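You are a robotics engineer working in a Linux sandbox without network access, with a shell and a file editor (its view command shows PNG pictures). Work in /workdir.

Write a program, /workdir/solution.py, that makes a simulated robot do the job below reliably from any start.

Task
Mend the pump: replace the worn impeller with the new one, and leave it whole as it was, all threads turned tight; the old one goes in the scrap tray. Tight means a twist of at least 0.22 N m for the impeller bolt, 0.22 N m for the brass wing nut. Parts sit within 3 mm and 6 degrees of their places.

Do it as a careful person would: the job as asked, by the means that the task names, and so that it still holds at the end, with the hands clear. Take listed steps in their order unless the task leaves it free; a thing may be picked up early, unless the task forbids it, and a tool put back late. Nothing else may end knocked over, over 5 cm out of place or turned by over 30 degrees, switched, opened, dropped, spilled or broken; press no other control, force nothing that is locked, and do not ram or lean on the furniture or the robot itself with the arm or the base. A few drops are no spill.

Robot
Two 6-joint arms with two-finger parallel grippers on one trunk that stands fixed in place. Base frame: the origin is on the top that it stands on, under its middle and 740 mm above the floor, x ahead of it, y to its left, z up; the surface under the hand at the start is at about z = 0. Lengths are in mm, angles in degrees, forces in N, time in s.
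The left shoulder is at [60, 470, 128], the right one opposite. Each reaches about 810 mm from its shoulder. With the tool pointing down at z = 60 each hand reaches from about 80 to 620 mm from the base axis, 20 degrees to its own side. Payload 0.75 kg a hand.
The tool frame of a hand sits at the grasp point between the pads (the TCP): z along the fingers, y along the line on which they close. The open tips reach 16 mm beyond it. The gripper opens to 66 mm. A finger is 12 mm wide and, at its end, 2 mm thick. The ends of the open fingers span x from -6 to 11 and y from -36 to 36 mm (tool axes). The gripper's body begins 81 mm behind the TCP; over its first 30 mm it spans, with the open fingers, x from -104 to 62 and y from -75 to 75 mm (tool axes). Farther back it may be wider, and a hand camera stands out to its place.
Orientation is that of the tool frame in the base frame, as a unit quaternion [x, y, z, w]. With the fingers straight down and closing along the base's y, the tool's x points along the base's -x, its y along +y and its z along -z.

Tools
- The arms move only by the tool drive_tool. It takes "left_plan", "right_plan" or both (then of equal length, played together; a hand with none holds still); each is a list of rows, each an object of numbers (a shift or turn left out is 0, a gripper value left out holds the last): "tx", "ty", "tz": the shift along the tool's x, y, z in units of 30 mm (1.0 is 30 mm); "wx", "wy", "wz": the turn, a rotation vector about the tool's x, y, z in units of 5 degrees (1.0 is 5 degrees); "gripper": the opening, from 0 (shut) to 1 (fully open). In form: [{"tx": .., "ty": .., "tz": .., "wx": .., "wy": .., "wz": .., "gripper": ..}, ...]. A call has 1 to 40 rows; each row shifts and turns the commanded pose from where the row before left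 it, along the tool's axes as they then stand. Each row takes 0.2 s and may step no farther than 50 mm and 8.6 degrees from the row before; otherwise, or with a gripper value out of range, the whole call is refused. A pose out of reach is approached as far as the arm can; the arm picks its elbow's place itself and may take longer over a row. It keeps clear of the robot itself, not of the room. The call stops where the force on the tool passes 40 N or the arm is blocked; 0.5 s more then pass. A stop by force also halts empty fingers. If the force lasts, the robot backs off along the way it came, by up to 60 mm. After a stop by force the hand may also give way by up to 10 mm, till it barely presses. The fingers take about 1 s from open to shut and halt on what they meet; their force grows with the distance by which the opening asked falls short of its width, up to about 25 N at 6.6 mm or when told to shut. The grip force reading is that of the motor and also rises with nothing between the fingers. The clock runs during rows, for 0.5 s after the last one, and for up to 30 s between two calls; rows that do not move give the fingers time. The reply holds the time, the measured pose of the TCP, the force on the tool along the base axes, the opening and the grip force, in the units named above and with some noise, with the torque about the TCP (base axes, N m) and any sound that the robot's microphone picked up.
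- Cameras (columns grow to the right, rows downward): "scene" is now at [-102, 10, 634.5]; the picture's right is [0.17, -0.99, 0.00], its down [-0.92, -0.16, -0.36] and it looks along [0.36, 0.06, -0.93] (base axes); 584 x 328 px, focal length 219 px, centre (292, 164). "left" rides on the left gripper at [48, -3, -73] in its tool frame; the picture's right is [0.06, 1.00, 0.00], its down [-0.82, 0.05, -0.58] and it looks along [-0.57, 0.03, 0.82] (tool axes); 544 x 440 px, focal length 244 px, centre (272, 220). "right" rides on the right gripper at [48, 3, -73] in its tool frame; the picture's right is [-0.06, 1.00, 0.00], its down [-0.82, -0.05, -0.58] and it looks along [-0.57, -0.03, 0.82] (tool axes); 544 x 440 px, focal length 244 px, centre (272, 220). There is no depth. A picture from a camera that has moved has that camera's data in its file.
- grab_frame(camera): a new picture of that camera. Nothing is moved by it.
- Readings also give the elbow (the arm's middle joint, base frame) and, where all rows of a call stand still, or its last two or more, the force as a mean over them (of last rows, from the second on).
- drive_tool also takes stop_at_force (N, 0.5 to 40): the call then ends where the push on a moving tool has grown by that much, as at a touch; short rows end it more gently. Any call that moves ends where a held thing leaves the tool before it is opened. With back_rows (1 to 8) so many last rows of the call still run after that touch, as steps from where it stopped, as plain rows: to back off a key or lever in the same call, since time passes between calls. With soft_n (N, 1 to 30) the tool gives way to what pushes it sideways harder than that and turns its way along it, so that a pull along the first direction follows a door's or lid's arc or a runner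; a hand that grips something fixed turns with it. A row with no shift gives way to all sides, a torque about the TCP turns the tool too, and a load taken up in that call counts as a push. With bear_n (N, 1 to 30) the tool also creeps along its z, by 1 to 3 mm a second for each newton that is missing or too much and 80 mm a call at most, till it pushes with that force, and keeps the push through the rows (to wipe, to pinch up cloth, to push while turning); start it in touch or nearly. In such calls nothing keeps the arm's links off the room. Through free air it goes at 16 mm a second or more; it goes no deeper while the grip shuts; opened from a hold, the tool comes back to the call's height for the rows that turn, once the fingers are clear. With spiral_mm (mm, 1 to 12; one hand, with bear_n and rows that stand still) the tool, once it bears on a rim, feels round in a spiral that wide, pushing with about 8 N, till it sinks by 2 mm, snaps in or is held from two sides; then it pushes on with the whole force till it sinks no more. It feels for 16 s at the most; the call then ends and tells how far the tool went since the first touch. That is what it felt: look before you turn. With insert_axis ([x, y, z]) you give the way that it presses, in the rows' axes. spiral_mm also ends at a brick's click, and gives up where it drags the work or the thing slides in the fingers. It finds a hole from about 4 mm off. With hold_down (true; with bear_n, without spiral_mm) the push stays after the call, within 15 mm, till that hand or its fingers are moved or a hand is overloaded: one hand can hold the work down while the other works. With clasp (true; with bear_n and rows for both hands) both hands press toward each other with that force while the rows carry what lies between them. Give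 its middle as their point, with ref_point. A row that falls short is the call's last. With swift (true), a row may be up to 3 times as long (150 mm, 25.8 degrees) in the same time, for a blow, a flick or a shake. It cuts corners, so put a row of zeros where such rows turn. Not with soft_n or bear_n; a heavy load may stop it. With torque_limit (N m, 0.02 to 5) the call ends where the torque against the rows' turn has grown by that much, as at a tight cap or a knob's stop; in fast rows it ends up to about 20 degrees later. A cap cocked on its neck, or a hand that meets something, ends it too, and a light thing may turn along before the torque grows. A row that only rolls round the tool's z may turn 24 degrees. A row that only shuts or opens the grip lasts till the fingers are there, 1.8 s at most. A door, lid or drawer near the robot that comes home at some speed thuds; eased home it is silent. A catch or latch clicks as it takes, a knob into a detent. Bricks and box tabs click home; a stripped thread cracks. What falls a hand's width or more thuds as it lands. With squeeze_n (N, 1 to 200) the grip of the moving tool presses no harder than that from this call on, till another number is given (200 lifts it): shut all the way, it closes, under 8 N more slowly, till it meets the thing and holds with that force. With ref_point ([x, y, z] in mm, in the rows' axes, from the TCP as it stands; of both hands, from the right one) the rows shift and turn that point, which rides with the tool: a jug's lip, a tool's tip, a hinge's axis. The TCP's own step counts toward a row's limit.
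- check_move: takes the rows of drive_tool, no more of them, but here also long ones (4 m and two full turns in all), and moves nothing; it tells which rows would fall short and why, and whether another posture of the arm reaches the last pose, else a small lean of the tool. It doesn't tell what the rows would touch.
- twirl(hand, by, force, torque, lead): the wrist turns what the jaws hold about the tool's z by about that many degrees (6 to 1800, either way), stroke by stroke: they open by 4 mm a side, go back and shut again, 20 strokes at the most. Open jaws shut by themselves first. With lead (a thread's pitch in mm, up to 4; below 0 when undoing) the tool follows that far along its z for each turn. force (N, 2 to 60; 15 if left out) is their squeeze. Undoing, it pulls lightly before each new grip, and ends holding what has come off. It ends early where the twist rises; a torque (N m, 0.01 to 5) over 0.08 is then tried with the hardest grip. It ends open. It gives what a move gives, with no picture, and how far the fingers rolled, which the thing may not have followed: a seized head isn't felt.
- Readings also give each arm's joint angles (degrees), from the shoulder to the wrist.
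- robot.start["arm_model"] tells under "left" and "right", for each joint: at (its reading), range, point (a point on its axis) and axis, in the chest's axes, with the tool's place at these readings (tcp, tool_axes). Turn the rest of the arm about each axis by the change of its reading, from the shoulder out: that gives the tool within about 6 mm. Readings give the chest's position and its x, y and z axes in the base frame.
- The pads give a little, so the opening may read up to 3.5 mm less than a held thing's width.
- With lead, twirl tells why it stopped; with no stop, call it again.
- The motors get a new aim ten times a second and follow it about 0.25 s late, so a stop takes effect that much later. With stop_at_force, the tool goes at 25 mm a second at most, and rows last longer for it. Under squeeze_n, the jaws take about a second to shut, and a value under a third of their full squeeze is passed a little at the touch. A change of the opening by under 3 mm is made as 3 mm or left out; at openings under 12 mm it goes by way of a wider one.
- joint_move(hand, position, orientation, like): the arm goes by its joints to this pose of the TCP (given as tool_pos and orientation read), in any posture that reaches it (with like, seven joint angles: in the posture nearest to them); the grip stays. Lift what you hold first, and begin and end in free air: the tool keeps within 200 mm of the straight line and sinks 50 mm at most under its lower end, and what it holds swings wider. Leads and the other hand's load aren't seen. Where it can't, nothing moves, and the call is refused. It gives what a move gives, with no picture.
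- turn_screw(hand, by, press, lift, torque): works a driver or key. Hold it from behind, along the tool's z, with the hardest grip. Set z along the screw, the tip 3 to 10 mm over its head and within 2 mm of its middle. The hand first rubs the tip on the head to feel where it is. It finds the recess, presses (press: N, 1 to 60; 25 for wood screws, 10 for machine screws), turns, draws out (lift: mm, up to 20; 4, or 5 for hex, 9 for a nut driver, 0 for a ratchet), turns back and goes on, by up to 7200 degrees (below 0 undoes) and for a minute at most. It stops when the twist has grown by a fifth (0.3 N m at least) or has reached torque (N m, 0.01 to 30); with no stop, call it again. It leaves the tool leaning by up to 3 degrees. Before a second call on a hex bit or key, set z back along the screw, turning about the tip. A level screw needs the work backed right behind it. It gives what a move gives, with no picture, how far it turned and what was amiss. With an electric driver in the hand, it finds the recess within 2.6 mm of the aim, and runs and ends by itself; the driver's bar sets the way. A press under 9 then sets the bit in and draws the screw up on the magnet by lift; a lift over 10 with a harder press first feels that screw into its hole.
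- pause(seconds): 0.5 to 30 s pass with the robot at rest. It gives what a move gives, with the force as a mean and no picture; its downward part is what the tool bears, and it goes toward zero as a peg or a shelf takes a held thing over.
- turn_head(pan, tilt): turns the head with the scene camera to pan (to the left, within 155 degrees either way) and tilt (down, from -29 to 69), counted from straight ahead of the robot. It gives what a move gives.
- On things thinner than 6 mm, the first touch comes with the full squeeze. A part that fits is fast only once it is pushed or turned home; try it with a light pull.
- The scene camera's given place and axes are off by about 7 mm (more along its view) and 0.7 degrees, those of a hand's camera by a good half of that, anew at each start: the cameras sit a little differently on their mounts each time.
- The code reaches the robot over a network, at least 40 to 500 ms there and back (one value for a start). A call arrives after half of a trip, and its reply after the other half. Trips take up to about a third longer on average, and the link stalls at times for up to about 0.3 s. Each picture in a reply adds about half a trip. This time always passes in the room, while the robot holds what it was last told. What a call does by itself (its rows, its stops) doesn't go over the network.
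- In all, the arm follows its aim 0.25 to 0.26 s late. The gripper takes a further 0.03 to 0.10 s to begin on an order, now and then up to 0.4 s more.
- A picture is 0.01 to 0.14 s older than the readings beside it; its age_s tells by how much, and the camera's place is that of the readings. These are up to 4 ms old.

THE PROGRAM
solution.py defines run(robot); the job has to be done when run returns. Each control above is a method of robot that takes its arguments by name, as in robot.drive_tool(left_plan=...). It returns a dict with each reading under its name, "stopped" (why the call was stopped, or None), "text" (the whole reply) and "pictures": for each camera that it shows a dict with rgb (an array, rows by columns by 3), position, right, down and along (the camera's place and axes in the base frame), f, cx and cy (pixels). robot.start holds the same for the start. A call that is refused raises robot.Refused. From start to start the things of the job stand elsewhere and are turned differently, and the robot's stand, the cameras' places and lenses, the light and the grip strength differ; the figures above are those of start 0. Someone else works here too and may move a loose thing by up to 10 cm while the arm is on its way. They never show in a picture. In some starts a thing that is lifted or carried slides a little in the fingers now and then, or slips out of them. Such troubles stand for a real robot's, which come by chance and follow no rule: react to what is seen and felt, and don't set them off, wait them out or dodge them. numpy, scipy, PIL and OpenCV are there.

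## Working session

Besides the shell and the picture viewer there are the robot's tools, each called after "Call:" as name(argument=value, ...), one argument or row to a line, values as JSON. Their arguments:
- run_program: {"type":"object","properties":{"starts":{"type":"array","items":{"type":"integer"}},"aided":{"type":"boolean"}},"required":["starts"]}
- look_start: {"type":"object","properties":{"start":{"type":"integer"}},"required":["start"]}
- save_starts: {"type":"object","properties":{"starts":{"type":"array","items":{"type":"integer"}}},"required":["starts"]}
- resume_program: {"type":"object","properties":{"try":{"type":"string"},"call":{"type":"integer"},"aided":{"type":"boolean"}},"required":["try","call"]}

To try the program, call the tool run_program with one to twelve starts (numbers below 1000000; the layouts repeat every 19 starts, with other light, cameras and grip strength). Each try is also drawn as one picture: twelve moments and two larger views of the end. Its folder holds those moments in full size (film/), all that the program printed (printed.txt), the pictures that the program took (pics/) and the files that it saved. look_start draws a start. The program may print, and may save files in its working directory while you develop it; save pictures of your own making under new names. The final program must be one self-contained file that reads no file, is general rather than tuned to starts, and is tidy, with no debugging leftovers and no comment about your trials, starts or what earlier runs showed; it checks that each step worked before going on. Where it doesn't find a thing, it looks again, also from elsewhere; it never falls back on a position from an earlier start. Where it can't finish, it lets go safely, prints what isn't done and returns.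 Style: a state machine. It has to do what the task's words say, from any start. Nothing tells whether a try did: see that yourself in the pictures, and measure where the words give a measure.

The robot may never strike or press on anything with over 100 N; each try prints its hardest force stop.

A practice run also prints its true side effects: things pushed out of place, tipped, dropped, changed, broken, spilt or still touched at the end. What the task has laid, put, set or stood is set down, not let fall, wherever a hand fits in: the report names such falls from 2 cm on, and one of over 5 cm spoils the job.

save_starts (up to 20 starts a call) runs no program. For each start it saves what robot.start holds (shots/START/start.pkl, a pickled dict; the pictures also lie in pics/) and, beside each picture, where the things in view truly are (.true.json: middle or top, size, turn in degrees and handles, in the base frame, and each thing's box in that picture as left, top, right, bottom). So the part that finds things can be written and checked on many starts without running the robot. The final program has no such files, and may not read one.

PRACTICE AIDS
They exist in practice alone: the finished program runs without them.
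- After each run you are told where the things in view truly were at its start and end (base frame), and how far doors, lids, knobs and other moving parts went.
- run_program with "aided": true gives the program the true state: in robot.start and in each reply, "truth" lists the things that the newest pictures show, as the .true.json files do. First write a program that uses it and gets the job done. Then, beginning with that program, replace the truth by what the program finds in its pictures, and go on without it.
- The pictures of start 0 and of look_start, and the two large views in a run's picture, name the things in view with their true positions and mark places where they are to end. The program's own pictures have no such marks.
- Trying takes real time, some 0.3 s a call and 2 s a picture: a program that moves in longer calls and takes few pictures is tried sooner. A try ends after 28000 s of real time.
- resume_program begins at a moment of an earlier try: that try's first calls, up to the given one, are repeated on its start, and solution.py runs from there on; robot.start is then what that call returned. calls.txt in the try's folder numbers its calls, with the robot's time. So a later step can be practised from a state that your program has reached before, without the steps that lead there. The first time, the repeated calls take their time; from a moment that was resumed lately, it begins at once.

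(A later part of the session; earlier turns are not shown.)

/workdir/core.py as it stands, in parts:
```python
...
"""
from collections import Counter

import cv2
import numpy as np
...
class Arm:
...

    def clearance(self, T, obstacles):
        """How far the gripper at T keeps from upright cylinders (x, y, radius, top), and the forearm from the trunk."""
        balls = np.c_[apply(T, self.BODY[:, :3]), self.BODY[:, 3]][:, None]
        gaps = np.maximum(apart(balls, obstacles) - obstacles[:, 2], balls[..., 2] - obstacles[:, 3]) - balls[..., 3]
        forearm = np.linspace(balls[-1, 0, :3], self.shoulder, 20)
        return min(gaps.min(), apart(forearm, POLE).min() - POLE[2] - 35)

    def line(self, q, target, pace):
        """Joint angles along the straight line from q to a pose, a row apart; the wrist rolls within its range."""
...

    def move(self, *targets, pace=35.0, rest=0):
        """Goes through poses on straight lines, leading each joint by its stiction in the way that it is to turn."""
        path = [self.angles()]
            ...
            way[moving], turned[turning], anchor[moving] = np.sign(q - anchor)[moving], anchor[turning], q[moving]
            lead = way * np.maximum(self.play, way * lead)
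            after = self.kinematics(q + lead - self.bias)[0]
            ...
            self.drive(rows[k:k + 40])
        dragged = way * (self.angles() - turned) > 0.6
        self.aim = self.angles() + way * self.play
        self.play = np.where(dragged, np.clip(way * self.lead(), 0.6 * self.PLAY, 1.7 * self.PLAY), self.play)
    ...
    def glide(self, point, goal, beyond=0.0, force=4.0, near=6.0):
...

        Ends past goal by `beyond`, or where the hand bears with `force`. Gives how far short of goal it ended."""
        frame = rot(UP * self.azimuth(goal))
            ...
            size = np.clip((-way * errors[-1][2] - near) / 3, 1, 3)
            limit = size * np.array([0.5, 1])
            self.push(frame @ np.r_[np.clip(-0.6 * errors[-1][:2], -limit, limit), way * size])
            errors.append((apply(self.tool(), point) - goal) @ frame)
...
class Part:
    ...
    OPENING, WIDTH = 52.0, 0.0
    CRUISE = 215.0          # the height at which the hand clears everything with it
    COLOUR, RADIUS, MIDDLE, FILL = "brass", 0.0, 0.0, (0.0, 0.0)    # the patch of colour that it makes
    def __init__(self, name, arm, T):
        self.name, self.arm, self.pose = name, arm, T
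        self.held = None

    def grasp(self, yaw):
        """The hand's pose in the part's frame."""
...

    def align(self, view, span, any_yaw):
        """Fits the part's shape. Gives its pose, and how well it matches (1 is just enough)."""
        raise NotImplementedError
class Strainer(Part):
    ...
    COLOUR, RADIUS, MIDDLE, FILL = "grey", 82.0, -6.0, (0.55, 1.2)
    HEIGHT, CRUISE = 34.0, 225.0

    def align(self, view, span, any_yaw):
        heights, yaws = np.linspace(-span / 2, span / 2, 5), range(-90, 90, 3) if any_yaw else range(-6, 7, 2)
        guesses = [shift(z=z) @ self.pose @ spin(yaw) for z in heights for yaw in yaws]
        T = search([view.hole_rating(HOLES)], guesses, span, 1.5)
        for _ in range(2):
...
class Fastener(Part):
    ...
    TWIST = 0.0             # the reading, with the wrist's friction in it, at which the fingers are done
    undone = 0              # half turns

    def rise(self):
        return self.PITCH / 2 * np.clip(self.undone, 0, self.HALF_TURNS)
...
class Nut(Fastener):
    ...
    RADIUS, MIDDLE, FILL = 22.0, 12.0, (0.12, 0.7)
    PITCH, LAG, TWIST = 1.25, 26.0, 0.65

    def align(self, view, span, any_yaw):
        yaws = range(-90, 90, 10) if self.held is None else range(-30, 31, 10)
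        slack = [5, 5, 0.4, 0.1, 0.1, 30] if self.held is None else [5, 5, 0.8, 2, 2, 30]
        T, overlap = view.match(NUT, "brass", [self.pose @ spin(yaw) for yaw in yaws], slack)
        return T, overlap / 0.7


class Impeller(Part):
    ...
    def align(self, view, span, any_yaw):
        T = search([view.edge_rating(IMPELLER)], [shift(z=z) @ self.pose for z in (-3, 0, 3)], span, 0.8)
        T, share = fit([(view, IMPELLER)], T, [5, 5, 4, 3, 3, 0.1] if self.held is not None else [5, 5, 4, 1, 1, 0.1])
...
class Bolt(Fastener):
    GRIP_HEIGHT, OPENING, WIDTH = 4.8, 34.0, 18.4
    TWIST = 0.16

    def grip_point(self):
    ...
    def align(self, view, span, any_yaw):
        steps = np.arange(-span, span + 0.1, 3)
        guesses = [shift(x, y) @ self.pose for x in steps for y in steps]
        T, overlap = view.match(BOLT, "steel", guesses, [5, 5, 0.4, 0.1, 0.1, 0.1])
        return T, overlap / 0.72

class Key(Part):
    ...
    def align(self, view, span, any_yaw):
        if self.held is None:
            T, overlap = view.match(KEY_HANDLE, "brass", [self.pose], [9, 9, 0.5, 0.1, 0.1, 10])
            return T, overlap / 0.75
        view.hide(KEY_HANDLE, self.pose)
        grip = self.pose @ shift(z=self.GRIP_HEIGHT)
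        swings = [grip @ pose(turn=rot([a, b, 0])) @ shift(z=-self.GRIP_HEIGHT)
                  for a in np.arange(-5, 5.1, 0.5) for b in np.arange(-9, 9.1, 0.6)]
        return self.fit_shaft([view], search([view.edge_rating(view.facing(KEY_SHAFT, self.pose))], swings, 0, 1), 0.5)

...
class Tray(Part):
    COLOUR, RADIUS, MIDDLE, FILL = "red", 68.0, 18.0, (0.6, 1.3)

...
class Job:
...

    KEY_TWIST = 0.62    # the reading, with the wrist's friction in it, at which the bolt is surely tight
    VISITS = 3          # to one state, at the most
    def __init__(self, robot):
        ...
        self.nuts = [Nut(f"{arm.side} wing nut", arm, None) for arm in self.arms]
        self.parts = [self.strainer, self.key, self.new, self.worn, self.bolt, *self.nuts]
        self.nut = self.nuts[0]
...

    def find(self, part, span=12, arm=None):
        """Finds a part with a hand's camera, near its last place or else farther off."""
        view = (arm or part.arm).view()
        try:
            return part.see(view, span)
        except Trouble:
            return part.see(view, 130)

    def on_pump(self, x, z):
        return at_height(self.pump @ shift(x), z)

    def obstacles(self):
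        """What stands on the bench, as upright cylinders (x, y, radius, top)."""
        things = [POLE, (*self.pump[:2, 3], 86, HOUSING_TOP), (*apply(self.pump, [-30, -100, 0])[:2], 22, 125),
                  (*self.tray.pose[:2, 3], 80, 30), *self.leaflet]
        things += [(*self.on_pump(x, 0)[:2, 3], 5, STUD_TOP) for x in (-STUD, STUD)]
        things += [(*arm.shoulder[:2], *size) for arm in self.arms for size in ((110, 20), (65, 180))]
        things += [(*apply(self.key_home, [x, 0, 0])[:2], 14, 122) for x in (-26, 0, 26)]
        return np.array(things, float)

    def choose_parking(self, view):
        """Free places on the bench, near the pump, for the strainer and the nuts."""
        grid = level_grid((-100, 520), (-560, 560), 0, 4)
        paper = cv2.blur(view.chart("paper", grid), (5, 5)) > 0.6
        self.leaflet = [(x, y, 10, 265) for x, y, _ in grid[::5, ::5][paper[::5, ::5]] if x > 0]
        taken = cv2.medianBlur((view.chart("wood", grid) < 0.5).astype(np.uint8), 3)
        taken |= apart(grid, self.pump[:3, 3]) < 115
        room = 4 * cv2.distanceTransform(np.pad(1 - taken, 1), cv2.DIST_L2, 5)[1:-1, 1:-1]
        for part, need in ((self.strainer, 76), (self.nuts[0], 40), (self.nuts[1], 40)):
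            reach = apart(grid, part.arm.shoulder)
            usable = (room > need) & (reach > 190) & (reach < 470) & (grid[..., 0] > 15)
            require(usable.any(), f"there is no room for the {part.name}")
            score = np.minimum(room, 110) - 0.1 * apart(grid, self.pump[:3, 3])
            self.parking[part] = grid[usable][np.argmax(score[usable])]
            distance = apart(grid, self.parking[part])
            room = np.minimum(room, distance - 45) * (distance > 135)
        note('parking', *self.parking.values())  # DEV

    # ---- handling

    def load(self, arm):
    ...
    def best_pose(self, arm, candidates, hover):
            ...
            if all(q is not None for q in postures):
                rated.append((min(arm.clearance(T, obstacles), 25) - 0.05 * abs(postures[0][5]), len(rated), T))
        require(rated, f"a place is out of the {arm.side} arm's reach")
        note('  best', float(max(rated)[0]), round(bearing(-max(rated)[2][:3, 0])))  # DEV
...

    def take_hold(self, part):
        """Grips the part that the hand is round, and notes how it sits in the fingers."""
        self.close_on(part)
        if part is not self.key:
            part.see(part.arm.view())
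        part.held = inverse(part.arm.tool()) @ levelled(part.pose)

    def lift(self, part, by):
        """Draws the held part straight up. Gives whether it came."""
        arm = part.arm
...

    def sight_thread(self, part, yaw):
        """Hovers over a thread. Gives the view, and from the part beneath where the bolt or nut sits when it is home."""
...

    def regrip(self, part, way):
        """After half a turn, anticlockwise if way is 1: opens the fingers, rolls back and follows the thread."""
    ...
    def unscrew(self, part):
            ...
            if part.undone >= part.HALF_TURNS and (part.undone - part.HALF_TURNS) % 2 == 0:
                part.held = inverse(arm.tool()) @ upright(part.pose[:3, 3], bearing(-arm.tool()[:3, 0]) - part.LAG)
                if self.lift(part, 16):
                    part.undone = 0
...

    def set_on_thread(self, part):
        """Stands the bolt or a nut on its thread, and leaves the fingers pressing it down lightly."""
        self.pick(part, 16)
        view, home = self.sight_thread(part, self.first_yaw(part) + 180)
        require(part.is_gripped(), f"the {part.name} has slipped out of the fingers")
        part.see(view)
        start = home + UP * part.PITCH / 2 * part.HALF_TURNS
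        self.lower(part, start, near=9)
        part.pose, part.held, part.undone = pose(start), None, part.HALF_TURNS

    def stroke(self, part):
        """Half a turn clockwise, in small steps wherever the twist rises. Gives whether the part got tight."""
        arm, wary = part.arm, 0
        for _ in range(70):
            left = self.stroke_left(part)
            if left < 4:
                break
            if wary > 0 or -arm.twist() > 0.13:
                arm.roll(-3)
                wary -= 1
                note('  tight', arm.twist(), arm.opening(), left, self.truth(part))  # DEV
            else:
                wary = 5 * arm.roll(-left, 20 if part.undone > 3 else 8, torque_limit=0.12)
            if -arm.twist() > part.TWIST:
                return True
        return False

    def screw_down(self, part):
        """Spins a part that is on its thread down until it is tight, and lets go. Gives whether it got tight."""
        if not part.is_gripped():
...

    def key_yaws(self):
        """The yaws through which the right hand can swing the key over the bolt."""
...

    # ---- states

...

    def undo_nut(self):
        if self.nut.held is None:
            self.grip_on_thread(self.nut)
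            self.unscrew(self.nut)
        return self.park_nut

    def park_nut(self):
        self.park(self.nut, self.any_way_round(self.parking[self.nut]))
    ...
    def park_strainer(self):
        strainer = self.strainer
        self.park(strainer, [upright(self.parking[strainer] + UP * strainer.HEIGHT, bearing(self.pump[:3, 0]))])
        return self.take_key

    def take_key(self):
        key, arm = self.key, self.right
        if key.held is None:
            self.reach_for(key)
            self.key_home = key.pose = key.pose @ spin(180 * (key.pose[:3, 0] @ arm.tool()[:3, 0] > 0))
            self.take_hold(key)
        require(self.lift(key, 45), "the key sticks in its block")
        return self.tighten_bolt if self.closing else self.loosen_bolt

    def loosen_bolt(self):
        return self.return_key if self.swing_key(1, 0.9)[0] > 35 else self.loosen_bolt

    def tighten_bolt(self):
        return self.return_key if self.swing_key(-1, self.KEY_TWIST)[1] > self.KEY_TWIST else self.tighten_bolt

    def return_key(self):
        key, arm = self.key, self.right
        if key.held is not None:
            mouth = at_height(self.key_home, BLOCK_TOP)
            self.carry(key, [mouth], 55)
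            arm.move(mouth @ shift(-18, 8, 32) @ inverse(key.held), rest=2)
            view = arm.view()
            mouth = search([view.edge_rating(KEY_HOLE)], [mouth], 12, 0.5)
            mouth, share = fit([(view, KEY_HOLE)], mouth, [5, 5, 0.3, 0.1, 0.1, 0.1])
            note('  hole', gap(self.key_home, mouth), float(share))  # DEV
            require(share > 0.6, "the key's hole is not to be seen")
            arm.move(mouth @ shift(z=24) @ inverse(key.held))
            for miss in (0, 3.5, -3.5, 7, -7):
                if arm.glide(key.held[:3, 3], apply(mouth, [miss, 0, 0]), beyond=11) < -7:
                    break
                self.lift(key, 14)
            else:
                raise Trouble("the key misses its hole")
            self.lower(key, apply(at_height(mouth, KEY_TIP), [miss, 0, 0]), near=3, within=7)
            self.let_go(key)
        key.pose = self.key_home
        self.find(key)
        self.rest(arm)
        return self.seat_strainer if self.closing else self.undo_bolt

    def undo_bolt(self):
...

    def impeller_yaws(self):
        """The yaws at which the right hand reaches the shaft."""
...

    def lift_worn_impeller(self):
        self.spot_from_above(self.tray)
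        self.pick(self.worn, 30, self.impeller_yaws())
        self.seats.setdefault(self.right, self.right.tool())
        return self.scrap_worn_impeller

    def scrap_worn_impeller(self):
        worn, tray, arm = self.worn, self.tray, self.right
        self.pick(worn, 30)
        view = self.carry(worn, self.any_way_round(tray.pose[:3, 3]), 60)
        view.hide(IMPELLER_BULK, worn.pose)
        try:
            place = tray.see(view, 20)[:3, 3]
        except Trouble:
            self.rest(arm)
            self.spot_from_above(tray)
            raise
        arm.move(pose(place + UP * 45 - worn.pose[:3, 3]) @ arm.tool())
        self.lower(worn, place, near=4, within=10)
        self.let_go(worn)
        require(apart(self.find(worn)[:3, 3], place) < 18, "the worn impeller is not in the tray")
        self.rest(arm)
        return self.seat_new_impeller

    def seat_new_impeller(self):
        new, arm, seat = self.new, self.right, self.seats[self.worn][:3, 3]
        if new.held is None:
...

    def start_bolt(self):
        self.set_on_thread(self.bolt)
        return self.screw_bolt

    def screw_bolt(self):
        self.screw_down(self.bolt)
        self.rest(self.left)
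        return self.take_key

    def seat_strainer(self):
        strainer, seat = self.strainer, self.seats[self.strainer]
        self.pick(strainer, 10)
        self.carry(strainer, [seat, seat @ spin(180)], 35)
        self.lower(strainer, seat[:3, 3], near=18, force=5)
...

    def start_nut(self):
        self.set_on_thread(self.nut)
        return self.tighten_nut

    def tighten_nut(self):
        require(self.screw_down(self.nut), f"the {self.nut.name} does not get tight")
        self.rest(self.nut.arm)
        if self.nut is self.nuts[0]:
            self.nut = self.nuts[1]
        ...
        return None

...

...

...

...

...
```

```bash
cd /workdir; export OMP_NUM_THREADS=1; cat > e2.py <<'E'
from ed import *
# ---- arm
between(C,'    def clearance(','    def line(','''    def clearance(self, T, obstacles):
        """How far the gripper at T keeps from each upright cylinder (x, y, radius, top), and the forearm from the trunk."""
        balls = np.c_[apply(T, self.BODY[:, :3]), self.BODY[:, 3]][:, None]
        gaps = np.maximum(apart(balls, obstacles) - obstacles[:, 2], balls[..., 2] - obstacles[:, 3]) - balls[..., 3]
        forearm = np.linspace(balls[-1, 0, :3], self.shoulder, 20)
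        return np.r_[gaps.min(0), apart(forearm, POLE).min() - POLE[2] - 35]

''')
sub(C,'''    def move(self, *targets, pace=35.0, rest=0):
        """Goes through poses on straight lines, leading each joint by its stiction in the way that it is to turn."""''','''    def move(self, *targets, pace=35.0, rest=0, pressing=False):
        """Goes through poses on straight lines, leading each joint by its stiction in the way that it is to turn.

        A greater lead that a joint has is kept, unless it comes from pressing on something."""''')
sub(C,"lead = way * np.maximum(self.play, way * lead)","lead = way * (self.play if pressing else np.maximum(self.play, way * lead))")
sub(C,"        dragged = way * (self.angles() - turned) > 0.6\n","        dragged = (way * (self.angles() - turned) > 0.6) & (not pressing)\n")
sub(C,'''            limit = size * np.array([0.5, 1])
''','''            limit = size * np.array([0.5, 1]) * (way * errors[-1][2] < 1)
''')
sub(C,'''        Ends past goal by `beyond`, or where''','''        Goes on straight past goal by `beyond`, or ends where''')
sub(C,'''the hand bears with `force`. Gives how far short of goal it ended."""''','''the hand bears with `force`. Gives how far short it is."""''')
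# ---- parts
sub(D,'''        self.held = None

''','''        self.held, self.lost = None, False

''')
sub(D,'''    def align(self, view, span, any_yaw):
        """Fits''','''    def raised(self, span):
        """The poses to try at different heights: a held part may have slid down in the fingers."""
        heights = np.linspace(-span / 3, span / 3, 5) if self.held is None else (0, -2, -4, -6, -8)
        return [shift(z=z) @ self.pose for z in heights]

    def align(self, view, span, any_yaw):
        """Fits''')
between(D,"        heights, yaws = np.linspace(-span / 2","        T = search([view.hole","""        yaws = range(-90, 90, 3) if any_yaw else range(-6, 7, 2)
        guesses = [T @ spin(yaw) for T in self.raised(span) for yaw in yaws]
""")
between(D,"        yaws = range(-90, 90, 10) if self.held","        return T, overlap / 0.7\n","""        if self.held is None:
            guesses = [self.pose @ spin(yaw) for yaw in range(-90, 90, 10)]
            slack = [5, 5, 0.5 if self.pose[2, 3] < 50 else 0.1, 0.1, 0.1, 30]
        else:
            guesses = [T @ spin(yaw) for T in self.raised(span) for yaw in range(-20, 21, 10)]
            slack = [0.1, 0.1, 3, 2, 2, 30]
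        T, overlap = view.match(NUT, "brass", guesses, slack)
""")
sub(D,"[shift(z=z) @ self.pose for z in (-3, 0, 3)], span, 0.8)","self.raised(span), span, 0.8)")
between(D,"        steps = np.arange(-span, span + 0.1, 3)","        return T, overlap / 0.72","""        if self.held is None:
            steps = np.arange(-span, span + 0.1, 3)
            guesses, slack = [shift(x, y) @ self.pose for x in steps for y in steps], [5, 5, 0.1, 0.1, 0.1, 0.1]
        else:
            guesses, slack = self.raised(span), [0.1, 0.1, 3, 0.1, 0.1, 0.1]
        T, overlap = view.match(BOLT, "steel", guesses, slack)
""")
# ---- job
sub(E,"self.parts = [self.strainer, self.key, self.new, self.worn, self.bolt, *self.nuts]","self.parts = [self.strainer, self.key, self.new, self.tray, self.worn, self.bolt, *self.nuts]")
between(E,"    def find(self","    def on_pump",'''    def find(self, part, span=12, arm=None):
        """Finds a part with a hand's camera, near its last place or else farther off."""
        view, last = (arm or part.arm).view(), part.pose
        for reach in (span, 130):
            try:
                return part.see(view, reach)
            except Trouble:
                part.pose = last
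        part.lost = True
        raise Trouble(f"the {part.name} is not where it was expected")

    def overviews(self, part):
        """Views from above of where a part was last: the head's, and those of a hand's camera from several sides."""
        for pan in (0, 30 * part.arm.sign):
            self.link.call("turn_head", pan=pan, tilt=66)
            yield self.scene()
        arm, place = part.arm, part.pose[:3, 3]
        for turn in (0, 90, -90, 170):
            yaw = arm.azimuth(place) + turn
            look = at_height(hand(place - 40 * heading(yaw), yaw), 260)
            if arm.posture(look) is not None and arm.clearance(look, self.obstacles()).min() > 10:
                self.travel(arm, look)
                yield arm.view()

    def hunt(self, part):
        """Looks for a part that has been moved or has fallen."""
        last = part.pose
        for view in self.overviews(part):
            for other in self.parts:
                if other is not part and other.pose is not None and other.COLOUR in (part.COLOUR, "yellow"):
                    view.hide([cylinder(other.RADIUS + 12, other.MIDDLE - 14, other.MIDDLE + 14)], other.pose)
            try:
                part.pose = last if last[2, 3] < part.STAND + 15 else at_height(last, part.STAND)
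                part.spot(view, 220, last[:3, 3])
                part.lost = False
                return
            except Trouble:
                part.pose = last
        raise Trouble(f"the {part.name} is nowhere to be seen")

''')
sub(D,"    CRUISE = 215.0 ","    STAND = 0.0             # its origin's height when it stands on the bench\n    CRUISE = 215.0 ")
sub(D,"    HEIGHT, CRUISE = 34.0, 225.0","    STAND, CRUISE = 34.0, 225.0")
sub(E,"strainer.HEIGHT","strainer.STAND")
sub(D,'''    COLOUR, RADIUS, MIDDLE, FILL = "red"''','''    STAND = TRAY_FLOOR
    COLOUR, RADIUS, MIDDLE, FILL = "red"''')
sub(E,"((110, 20), (65, 180))","((110, 20), (80, 180))")
sub(E,'''        return np.array(things, float)
''','''        if self.strainer.held is None:
            things += [(*self.strainer.pose[:2, 3], 82, self.strainer.pose[2, 3])]
        return np.array(things, float)
''')
sub(E,'''                rated.append((min(arm.clearance(T, obstacles), 25) - 0.05 * abs(postures[0][5]), len(rated), T))
''','''                crowding = np.sum(np.minimum(arm.clearance(T, obstacles) - 25, 0) ** 2) / 25
                rated.append((-crowding - 0.05 * abs(postures[0][5]), len(rated), T))
''')
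between(E,"    def take_hold","    def lift(",'''    def take_hold(self, part):
        """Grips the part that the hand is round, and notes how it sits in the fingers."""
        self.close_on(part)
        if part is not self.key:
            with suppress(Trouble):
                part.see(part.arm.view(), 3)
        part.held = inverse(part.arm.tool()) @ levelled(part.pose)

''')
sub(A,"from collections import Counter\n","from collections import Counter\nfrom contextlib import suppress\n")
between(E,"    def sight_thread","    def regrip",'''    def is_on_thread(self, part):
        return part.pose is None or part.held is None and apart(part.pose[:3, 3], self.thread(part)[:3, 3]) < 9

    def sight_thread(self, part, yaw, ahead=0.0):
        """Hovers over a thread. Gives the view, and from the part beneath where the bolt or nut sits when it is home."""
        arm, home = part.arm, self.thread(part)
        self.travel(arm, hand(home[:3, 3] + UP * (part.GRIP_HEIGHT + 44) + ahead * heading(yaw), yaw))
        view = arm.view()
        if part is self.bolt:
            beneath = self.new if self.closing else self.worn
            beneath.pose = self.on_pump(0, IMPELLER_SEAT)
            return view, beneath.see(view, 8)[:3, 3] + UP * (BOLT_TOP - IMPELLER_SEAT)
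        self.strainer.pose = self.pump
        return view, apply(self.strainer.see(view, 8), [arm.sign * STUD, 0, 0])

    def grip_on_thread(self, part):
        """Grips the bolt or a nut that is on its thread, somewhere within the hand's stroke."""
        part.arm.grip(part.OPENING)
        yaw = self.first_yaw(part)
        view, home = self.sight_thread(part, yaw + 90 * (part is not self.bolt))
        part.pose = pose(home + UP * part.rise())
        if part is not self.bolt:
            yaw += (bearing(self.find(part)[:3, 0]) + 20 - yaw) % 180 - 20
        self.reach_for(part, [yaw])
        self.close_on(part)

''')
sub(E,'''                part.held = inverse(arm.tool()) @ upright(part.pose[:3, 3], bearing(-arm.tool()[:3, 0]) - part.LAG)
''','''                part.pose = upright(part.pose[:3, 3], bearing(-arm.tool()[:3, 0]) - part.LAG)
                self.take_hold(part)
''')
between(E,"    def set_on_thread","    def stroke(",'''    def set_on_thread(self, part):
        """Stands the bolt or a nut on its thread, and leaves the fingers pressing it down lightly."""
        arm, yaw = part.arm, self.first_yaw(part) + 180
        self.pick(part, 16)
        view, home = self.sight_thread(part, yaw, 0 if part is self.bolt else 14)
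        require(part.is_gripped(), f"the {part.name} has slipped out of the fingers")
        part.see(view)
        if part is not self.bolt:
            view.hide(NUT, part.pose)
            outline = view.facing(STUD_END, pose(home))
            stud = search([view.edge_rating(outline)], [pose(home)], 4, 0.25)
            stud, share = fit([(view, outline)], stud, [3, 3, 0.05, 0.1, 0.1, 0.1], bloom=1)
            note('  stud', stud[:3, 3] - home, float(share), float(fit.bloom))  # DEV
            require(share > 0.5, "the stud is not to be seen")
            home = stud[:3, 3] + heading(yaw) * (0, 1.5, -1.5)[part.misses % 3]
        start = home + UP * part.PITCH / 2 * part.HALF_TURNS
        arm.move(pose(start + UP * 26 - part.pose[:3, 3]) @ arm.tool())
        self.lower(part, start, near=9)
        part.pose, part.undone = pose(start), part.HALF_TURNS

''')
sub(D,"    undone = 0              # half turns\n","    undone = 0              # half turns\n    misses = 0              # of its thread\n")
between(E,"    def stroke(","    def screw_down",'''    def stroke(self, part):
        """Half a turn clockwise, in small steps wherever the twist rises. Gives whether the part got tight."""
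        arm, wary, twists = part.arm, 0, [0.0]
        for _ in range(70):
            left = self.stroke_left(part)
            if left < 4:
                break
            if wary > 0 or twists[-1] > 0.13:
                arm.roll(-3)
                wary -= 1
                note('  tight', arm.twist(), arm.opening(), left, self.truth(part))  # DEV
            else:
                wary = 5 * arm.roll(-left, 20 if part.undone > 3 else 8, torque_limit=0.12)
            twists.append(-arm.twist())
            if min(twists[-2:]) > part.TWIST:
                return True
        return False

''')
sub(D,"    TWIST = 0.16\n","    TWIST = 0.14\n")
sub(D,"PITCH, LAG, TWIST = 1.25, 26.0, 0.65","PITCH, LAG, TWIST = 1.25, 26.0, 0.58")
between(E,"    def key_yaws","    # ---- states",'''    def key_tip(self):
        return apply(self.right.tool(), self.key.held[:3, 3])

    def key_yaws(self):
        """The yaws through which the right hand can swing the key over the bolt."""
        arm, top, yaws = self.right, self.thread(self.bolt)[:3, 3], []
        for yaw in arm.azimuth(top) + np.arange(-44, 53, 4):
            T = self.key_at(top + UP * 20, yaw)
            q = arm.posture(T)
            if q is not None and q[2] > 29 and arm.clearance(T, POLE[None]).min() > 5:
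                yaws.append(yaw)
        require(len(yaws) > 10, "the key cannot be swung far enough")
        return yaws[-19:]

    def sight_key(self, top):
        """Looks at the bolt and the key's tip from three sides. Gives the bolt's top as the right arm has it."""
        left, right, key, views = self.left, self.right, self.key, []
        looks = [hand(top - 80 * heading(yaw) + UP * 78, yaw, 45) for yaw in left.azimuth(top) + np.arange(-35, 36, 5)]
        looks = [T for T in looks if left.posture(T) is not None and left.clearance(T, self.obstacles()).min() > 5]
        require(len(looks) > 5, "there is no room to look at the key")
        left.grip(66)
        for look in (looks[0], looks[len(looks) // 2], looks[-1]):
            left.travel(look, 0 if views else Part.CRUISE)
            view, self.bolt.pose = left.view(), pose(top)
            view.hide(BOLT, self.bolt.see(view, 6))
            view.camera = inverse(right.tool()) @ pose(top - self.bolt.pose[:3, 3]) @ view.camera
            view.matched = (BOLT, pose(top))  # DEV
            views.append(view)
        for view in views:
            view.camera = right.tool() @ view.camera
        felt = right.tool() @ key.held
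        ratings = [view.edge_rating(view.facing(KEY_SHAFT, felt)) for view in views]
        seen = search(ratings, [shift(z=z) @ felt for z in np.arange(-8, 6.1, 0.5)], 9, 0.5)
        seen, share = key.fit_shaft(views, seen, 3)
        note('  sight', seen[:3, 3] - top, 'd', gap(felt, seen), float(share), [round(bearing(-T[:3, 0])) for T in (looks[0], looks[-1])])  # DEV
        require(share > 1.2, "the key's tip is not to be seen")
        key.held = inverse(right.tool()) @ pose(felt[:3, 3], seen[:3, :3])
        return top + felt[:3, 3] - seen[:3, 3]

    def set_key(self, yaw):
        """Stands the key's tip in the mouth of the bolt's socket. Gives the bolt's top as the right arm has it."""
        arm, key, top = self.right, self.key, self.thread(self.bolt)[:3, 3]
        self.carry(key, [at_height(self.key_home, BLOCK_TOP)], 55)
        self.travel(arm, self.key_at(top + UP * 34, arm.azimuth(top)))
        arm.move(self.key_at(top + UP * 27, yaw))
        arm.glide(key.held[:3, 3], top + UP * 16, near=-3)
        top = self.sight_key(top)
        for attempt in range(5):
            arm.glide(key.held[:3, 3], top + UP * 2.5, near=12)
            if apart(self.key_tip(), top) < 0.5 + 0.1 * attempt:
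                break
            arm.glide(key.held[:3, 3], top + UP * 15, near=-9)
        short = arm.glide(key.held[:3, 3], top, beyond=7, near=9)
        self.rest(self.left)
        require(-6.5 < short < 1.5, "the key has missed the socket")
        return top

    def swing_key(self, way, wanted):
        """Sets the key on the bolt and swings it, anticlockwise if way is 1, under a light push: it drops in where it fits.

        Ends early at the wanted twist. Gives how far the key turned in the socket, and the most twist."""
        arm, key = self.right, self.key
        yaws = self.key_yaws()[::way]
        top = self.set_key(yaws[0])
        depths, twists, turned = [top[2] - self.key_tip()[2]], [0.0], 0.0
        for yaw in yaws[1:]:
            arm.move(self.key_at(top - UP * 7.5, yaw), rest=2, pressing=True)
            depths.append(top[2] - self.key_tip()[2])
            twists.append(way * arm.twist())
            note('  swing', round(yaw), self.key_tip() - top, twists[-1], arm.read('contact_force'), self.truth(self.bolt))  # DEV
            require(key.is_gripped() and depths[-1] < 7, "the key has slipped")
            turned += 4 * (depths[-1] > min(depths[0] + 1.8, 3.3))
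            if min(twists[-2:]) > wanted or way > 0 and turned > 45:
                break
        arm.move(self.key_at(top - UP * depths[-1], yaw - 5 * way), pressing=True)
        require(self.lift(key, 20), "the key sticks in the socket")
        arm.move(self.key_at(top + UP * 30, arm.azimuth(top)))
        return turned, min(twists[-2:])

    def sight_hole(self):
        """Carries the key to its block and looks past its tip. Gives the mouth of its hole."""
        arm, key, mouth = self.right, self.key, self.key_home @ shift(z=BLOCK_TOP - KEY_TIP)
        self.carry(key, [mouth], 55)
        arm.move(mouth @ shift(-20, 24, 28) @ inverse(key.held), rest=2)
        view = arm.view()
        mouth = search([view.edge_rating(KEY_HOLE)], [mouth], 12, 0.5)
        mouth, share = fit([(view, KEY_HOLE)], mouth, [5, 5, 0.1, 0.1, 0.1, 0.1], bloom=1)
        note('  hole', gap(self.key_home, mouth), float(share))  # DEV
        require(share > 0.6, "the key's hole is not to be seen")
        return mouth

''')
sub(E,"KEY_TWIST = 0.62 ","KEY_TWIST = 0.55 ")
between(E,"    def undo_nut","    def park_nut",'''    def undo_nut(self):
        if self.is_on_thread(self.nut):
            self.grip_on_thread(self.nut)
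            self.unscrew(self.nut)
        return self.park_nut

''')
between(E,"    def take_key","    def impeller_yaws",'''    def take_key(self):
        key, arm = self.key, self.right
        if key.held is None:
            self.reach_for(key)
            self.key_home = key.pose = key.pose @ spin(180 * (key.pose[:3, 0] @ arm.tool()[:3, 0] > 0))
            self.take_hold(key)
            require(self.lift(key, 45), "the key sticks in its block")
        return self.tighten_bolt if self.closing else self.loosen_bolt

    def loosen_bolt(self):
        if self.key.held is None:
            return self.take_key
        return self.return_key if self.swing_key(1, 0.9)[0] > 35 else self.loosen_bolt

    def tighten_bolt(self):
        if self.key.held is None:
            return self.take_key
        return self.return_key if self.swing_key(-1, self.KEY_TWIST)[1] > self.KEY_TWIST else self.tighten_bolt

    def return_key(self):
        key, arm = self.key, self.right
        if key.held is not None:
            mouth = self.sight_hole()
            arm.move(mouth @ shift(z=24) @ inverse(key.held))
            for miss in (0, 3.5, -3.5, 7, -7):
                if arm.glide(key.held[:3, 3], apply(mouth, [miss, 0, 0]), beyond=10, force=5) < -4:
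                    break
                self.lift(key, 14)
            else:
                raise Trouble("the key misses its hole")
            for _ in range(3):
                if arm.glide(key.held[:3, 3], np.r_[self.key_tip()[:2], self.key_home[2, 3]], beyond=9, near=3) < 9:
                    break
                arm.relax()
            else:
                raise Trouble("the key jams in its hole")
            self.let_go(key)
        key.pose = self.key_home
        self.find(key)
        self.rest(arm)
        return self.seat_strainer if self.closing else self.undo_bolt

    def undo_bolt(self):
        bolt, arm = self.bolt, self.left
        if self.is_on_thread(bolt):
            self.grip_on_thread(bolt)
            twists = []
            for _ in range(4):
                arm.roll(12)
                twists.append(arm.twist())
            note('  try', np.array(twists))  # DEV
            if np.mean(twists[1:]) > 0.145:
                self.let_go(bolt)
                self.rest(arm)
                return self.take_key
            self.unscrew(bolt)
        self.rest(arm)
        self.worn.pose = self.on_pump(0, IMPELLER_SEAT)
        return self.find_tray

    def find_tray(self):
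        tray, arm = self.tray, self.right
        self.spot_from_above(tray)
        looks = [hand(tray.pose[:3, 3] + UP * 170 - 50 * heading(yaw), yaw) for yaw in range(0, 360, 15)]
        self.travel(arm, self.best_pose(arm, looks, 45))
        self.find(tray, 20)
        return self.lift_worn_impeller

''')
between(E,"    def lift_worn_impeller","    def seat_new_impeller",'''    def lift_worn_impeller(self):
        self.pick(self.worn, 30, self.impeller_yaws())
        self.seats.setdefault(self.right, self.right.tool())
        return self.scrap_worn_impeller

    def scrap_worn_impeller(self):
        worn, tray, arm = self.worn, self.tray, self.right
        self.pick(worn, 30)
        view = self.carry(worn, self.any_way_round(tray.pose[:3, 3]), 60)
        view.hide(IMPELLER_BULK, worn.pose)
        overlap = view.match(TRAY, "red", [tray.pose], [0.001] * 6)[1]
        note('  tray', float(overlap))  # DEV
        if overlap < 0.72:
            self.rest(arm)
            self.spot_from_above(tray)
            view = self.carry(worn, self.any_way_round(tray.pose[:3, 3]), 60)
            view.hide(IMPELLER_BULK, worn.pose)
            tray.see(view, 6)
        self.lower(worn, tray.pose[:3, 3], near=4, within=10)
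        self.let_go(worn)
        offset = inverse(self.find(tray)) @ self.find(worn)
        require(np.abs(offset[:2, 3]).max() < 28 and offset[2, 3] < 10, "the worn impeller is not in the tray")
        self.rest(arm)
        return self.seat_new_impeller

''')
between(E,"    def start_bolt","    def seat_strainer",'''    def start_bolt(self):
        self.set_on_thread(self.bolt)
        self.bolt.held = None
        return self.screw_bolt

    def screw_bolt(self):
        if not self.is_on_thread(self.bolt):
            return self.start_bolt
        self.screw_down(self.bolt)
        self.rest(self.left)
        return self.take_key

''')
sub(E,"[seat, seat @ spin(180)]","[seat]")
between(E,"    def start_nut","        require(self.screw_down(self.nut)",'''    def start_nut(self):
        """Sets a nut on its stud, gives it half a turn and pulls lightly: the thread has to hold it."""
        nut, arm = self.nut, self.nut.arm
        self.set_on_thread(nut)
        self.stroke(nut)
        nut.pose = upright(nut.pose[:3, 3], bearing(-arm.tool()[:3, 0]) + nut.LAG)
        nut.held = pose(nut.held[:3, 3], (inverse(arm.tool()) @ nut.pose)[:3, :3])
        if self.lift(nut, 12):
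            nut.misses += 1
            raise Trouble(f"the {nut.name} has missed its thread")
        nut.held = None
        return self.tighten_nut

    def tighten_nut(self):
        if not self.is_on_thread(self.nut):
            return self.start_nut
''')
between(E,"    def back_off","    def checkpoint",'''    def back_off(self):
        """After a trouble: brings the hands clear, with what they still hold, and looks for what is lost."""
        for arm in self.arms:
            part, low = self.load(arm), arm.tool()[2, 3] < 290
            if part is not None and not part.is_gripped():
                part.pose, part.held, part.lost = levelled(arm.tool() @ part.held), None, True
            elif part is not None and low and not self.lift(part, 30):
                part.pose, part.held = levelled(arm.tool() @ part.held), None
            if self.load(arm) is None and low:
                arm.relax()
                arm.grip(min(arm.opening() + 18, 66))
                arm.move(shift(z=40) @ arm.tool(), pace=15)
            self.rest(arm)
        for part in self.parts:
            if part.lost:
                self.hunt(part)

    def run(self, state=None):
        state, visits, troubled = state or self.look_over_bench, Counter(), False
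        while state is not None:
            self.checkpoint(state)  # DEV
            visits[state.__name__, self.nut, self.closing] += 1
            if visits[state.__name__, self.nut, self.closing] > self.VISITS:
                return
            try:
                if troubled:
                    self.back_off()
                state, troubled = state(), False
            except Trouble as trouble:
                print(f"{state.__name__}: {trouble}"[:110])
                note('TROUBLE', trouble)  # DEV
                troubled = True

''')
E
python3 e2.py && ./mk.sh "" && python3 -m pyflakes core.py 2>/dev/null; grep -n "clearance" core.py | head -20
```

```text
535:    def clearance(self, T, obstacles):
926:            if arm.posture(look) is not None and arm.clearance(look, self.obstacles()).min() > 10:
999:                crowding = np.sum(np.minimum(arm.clearance(T, obstacles) - 25, 0) ** 2) / 25
1230:            if q is not None and q[2] > 29 and arm.clearance(T, POLE[None]).min() > 5:
1239:        looks = [T for T in looks if left.posture(T) is not None and left.clearance(T, self.obstacles()).min() > 5]
```

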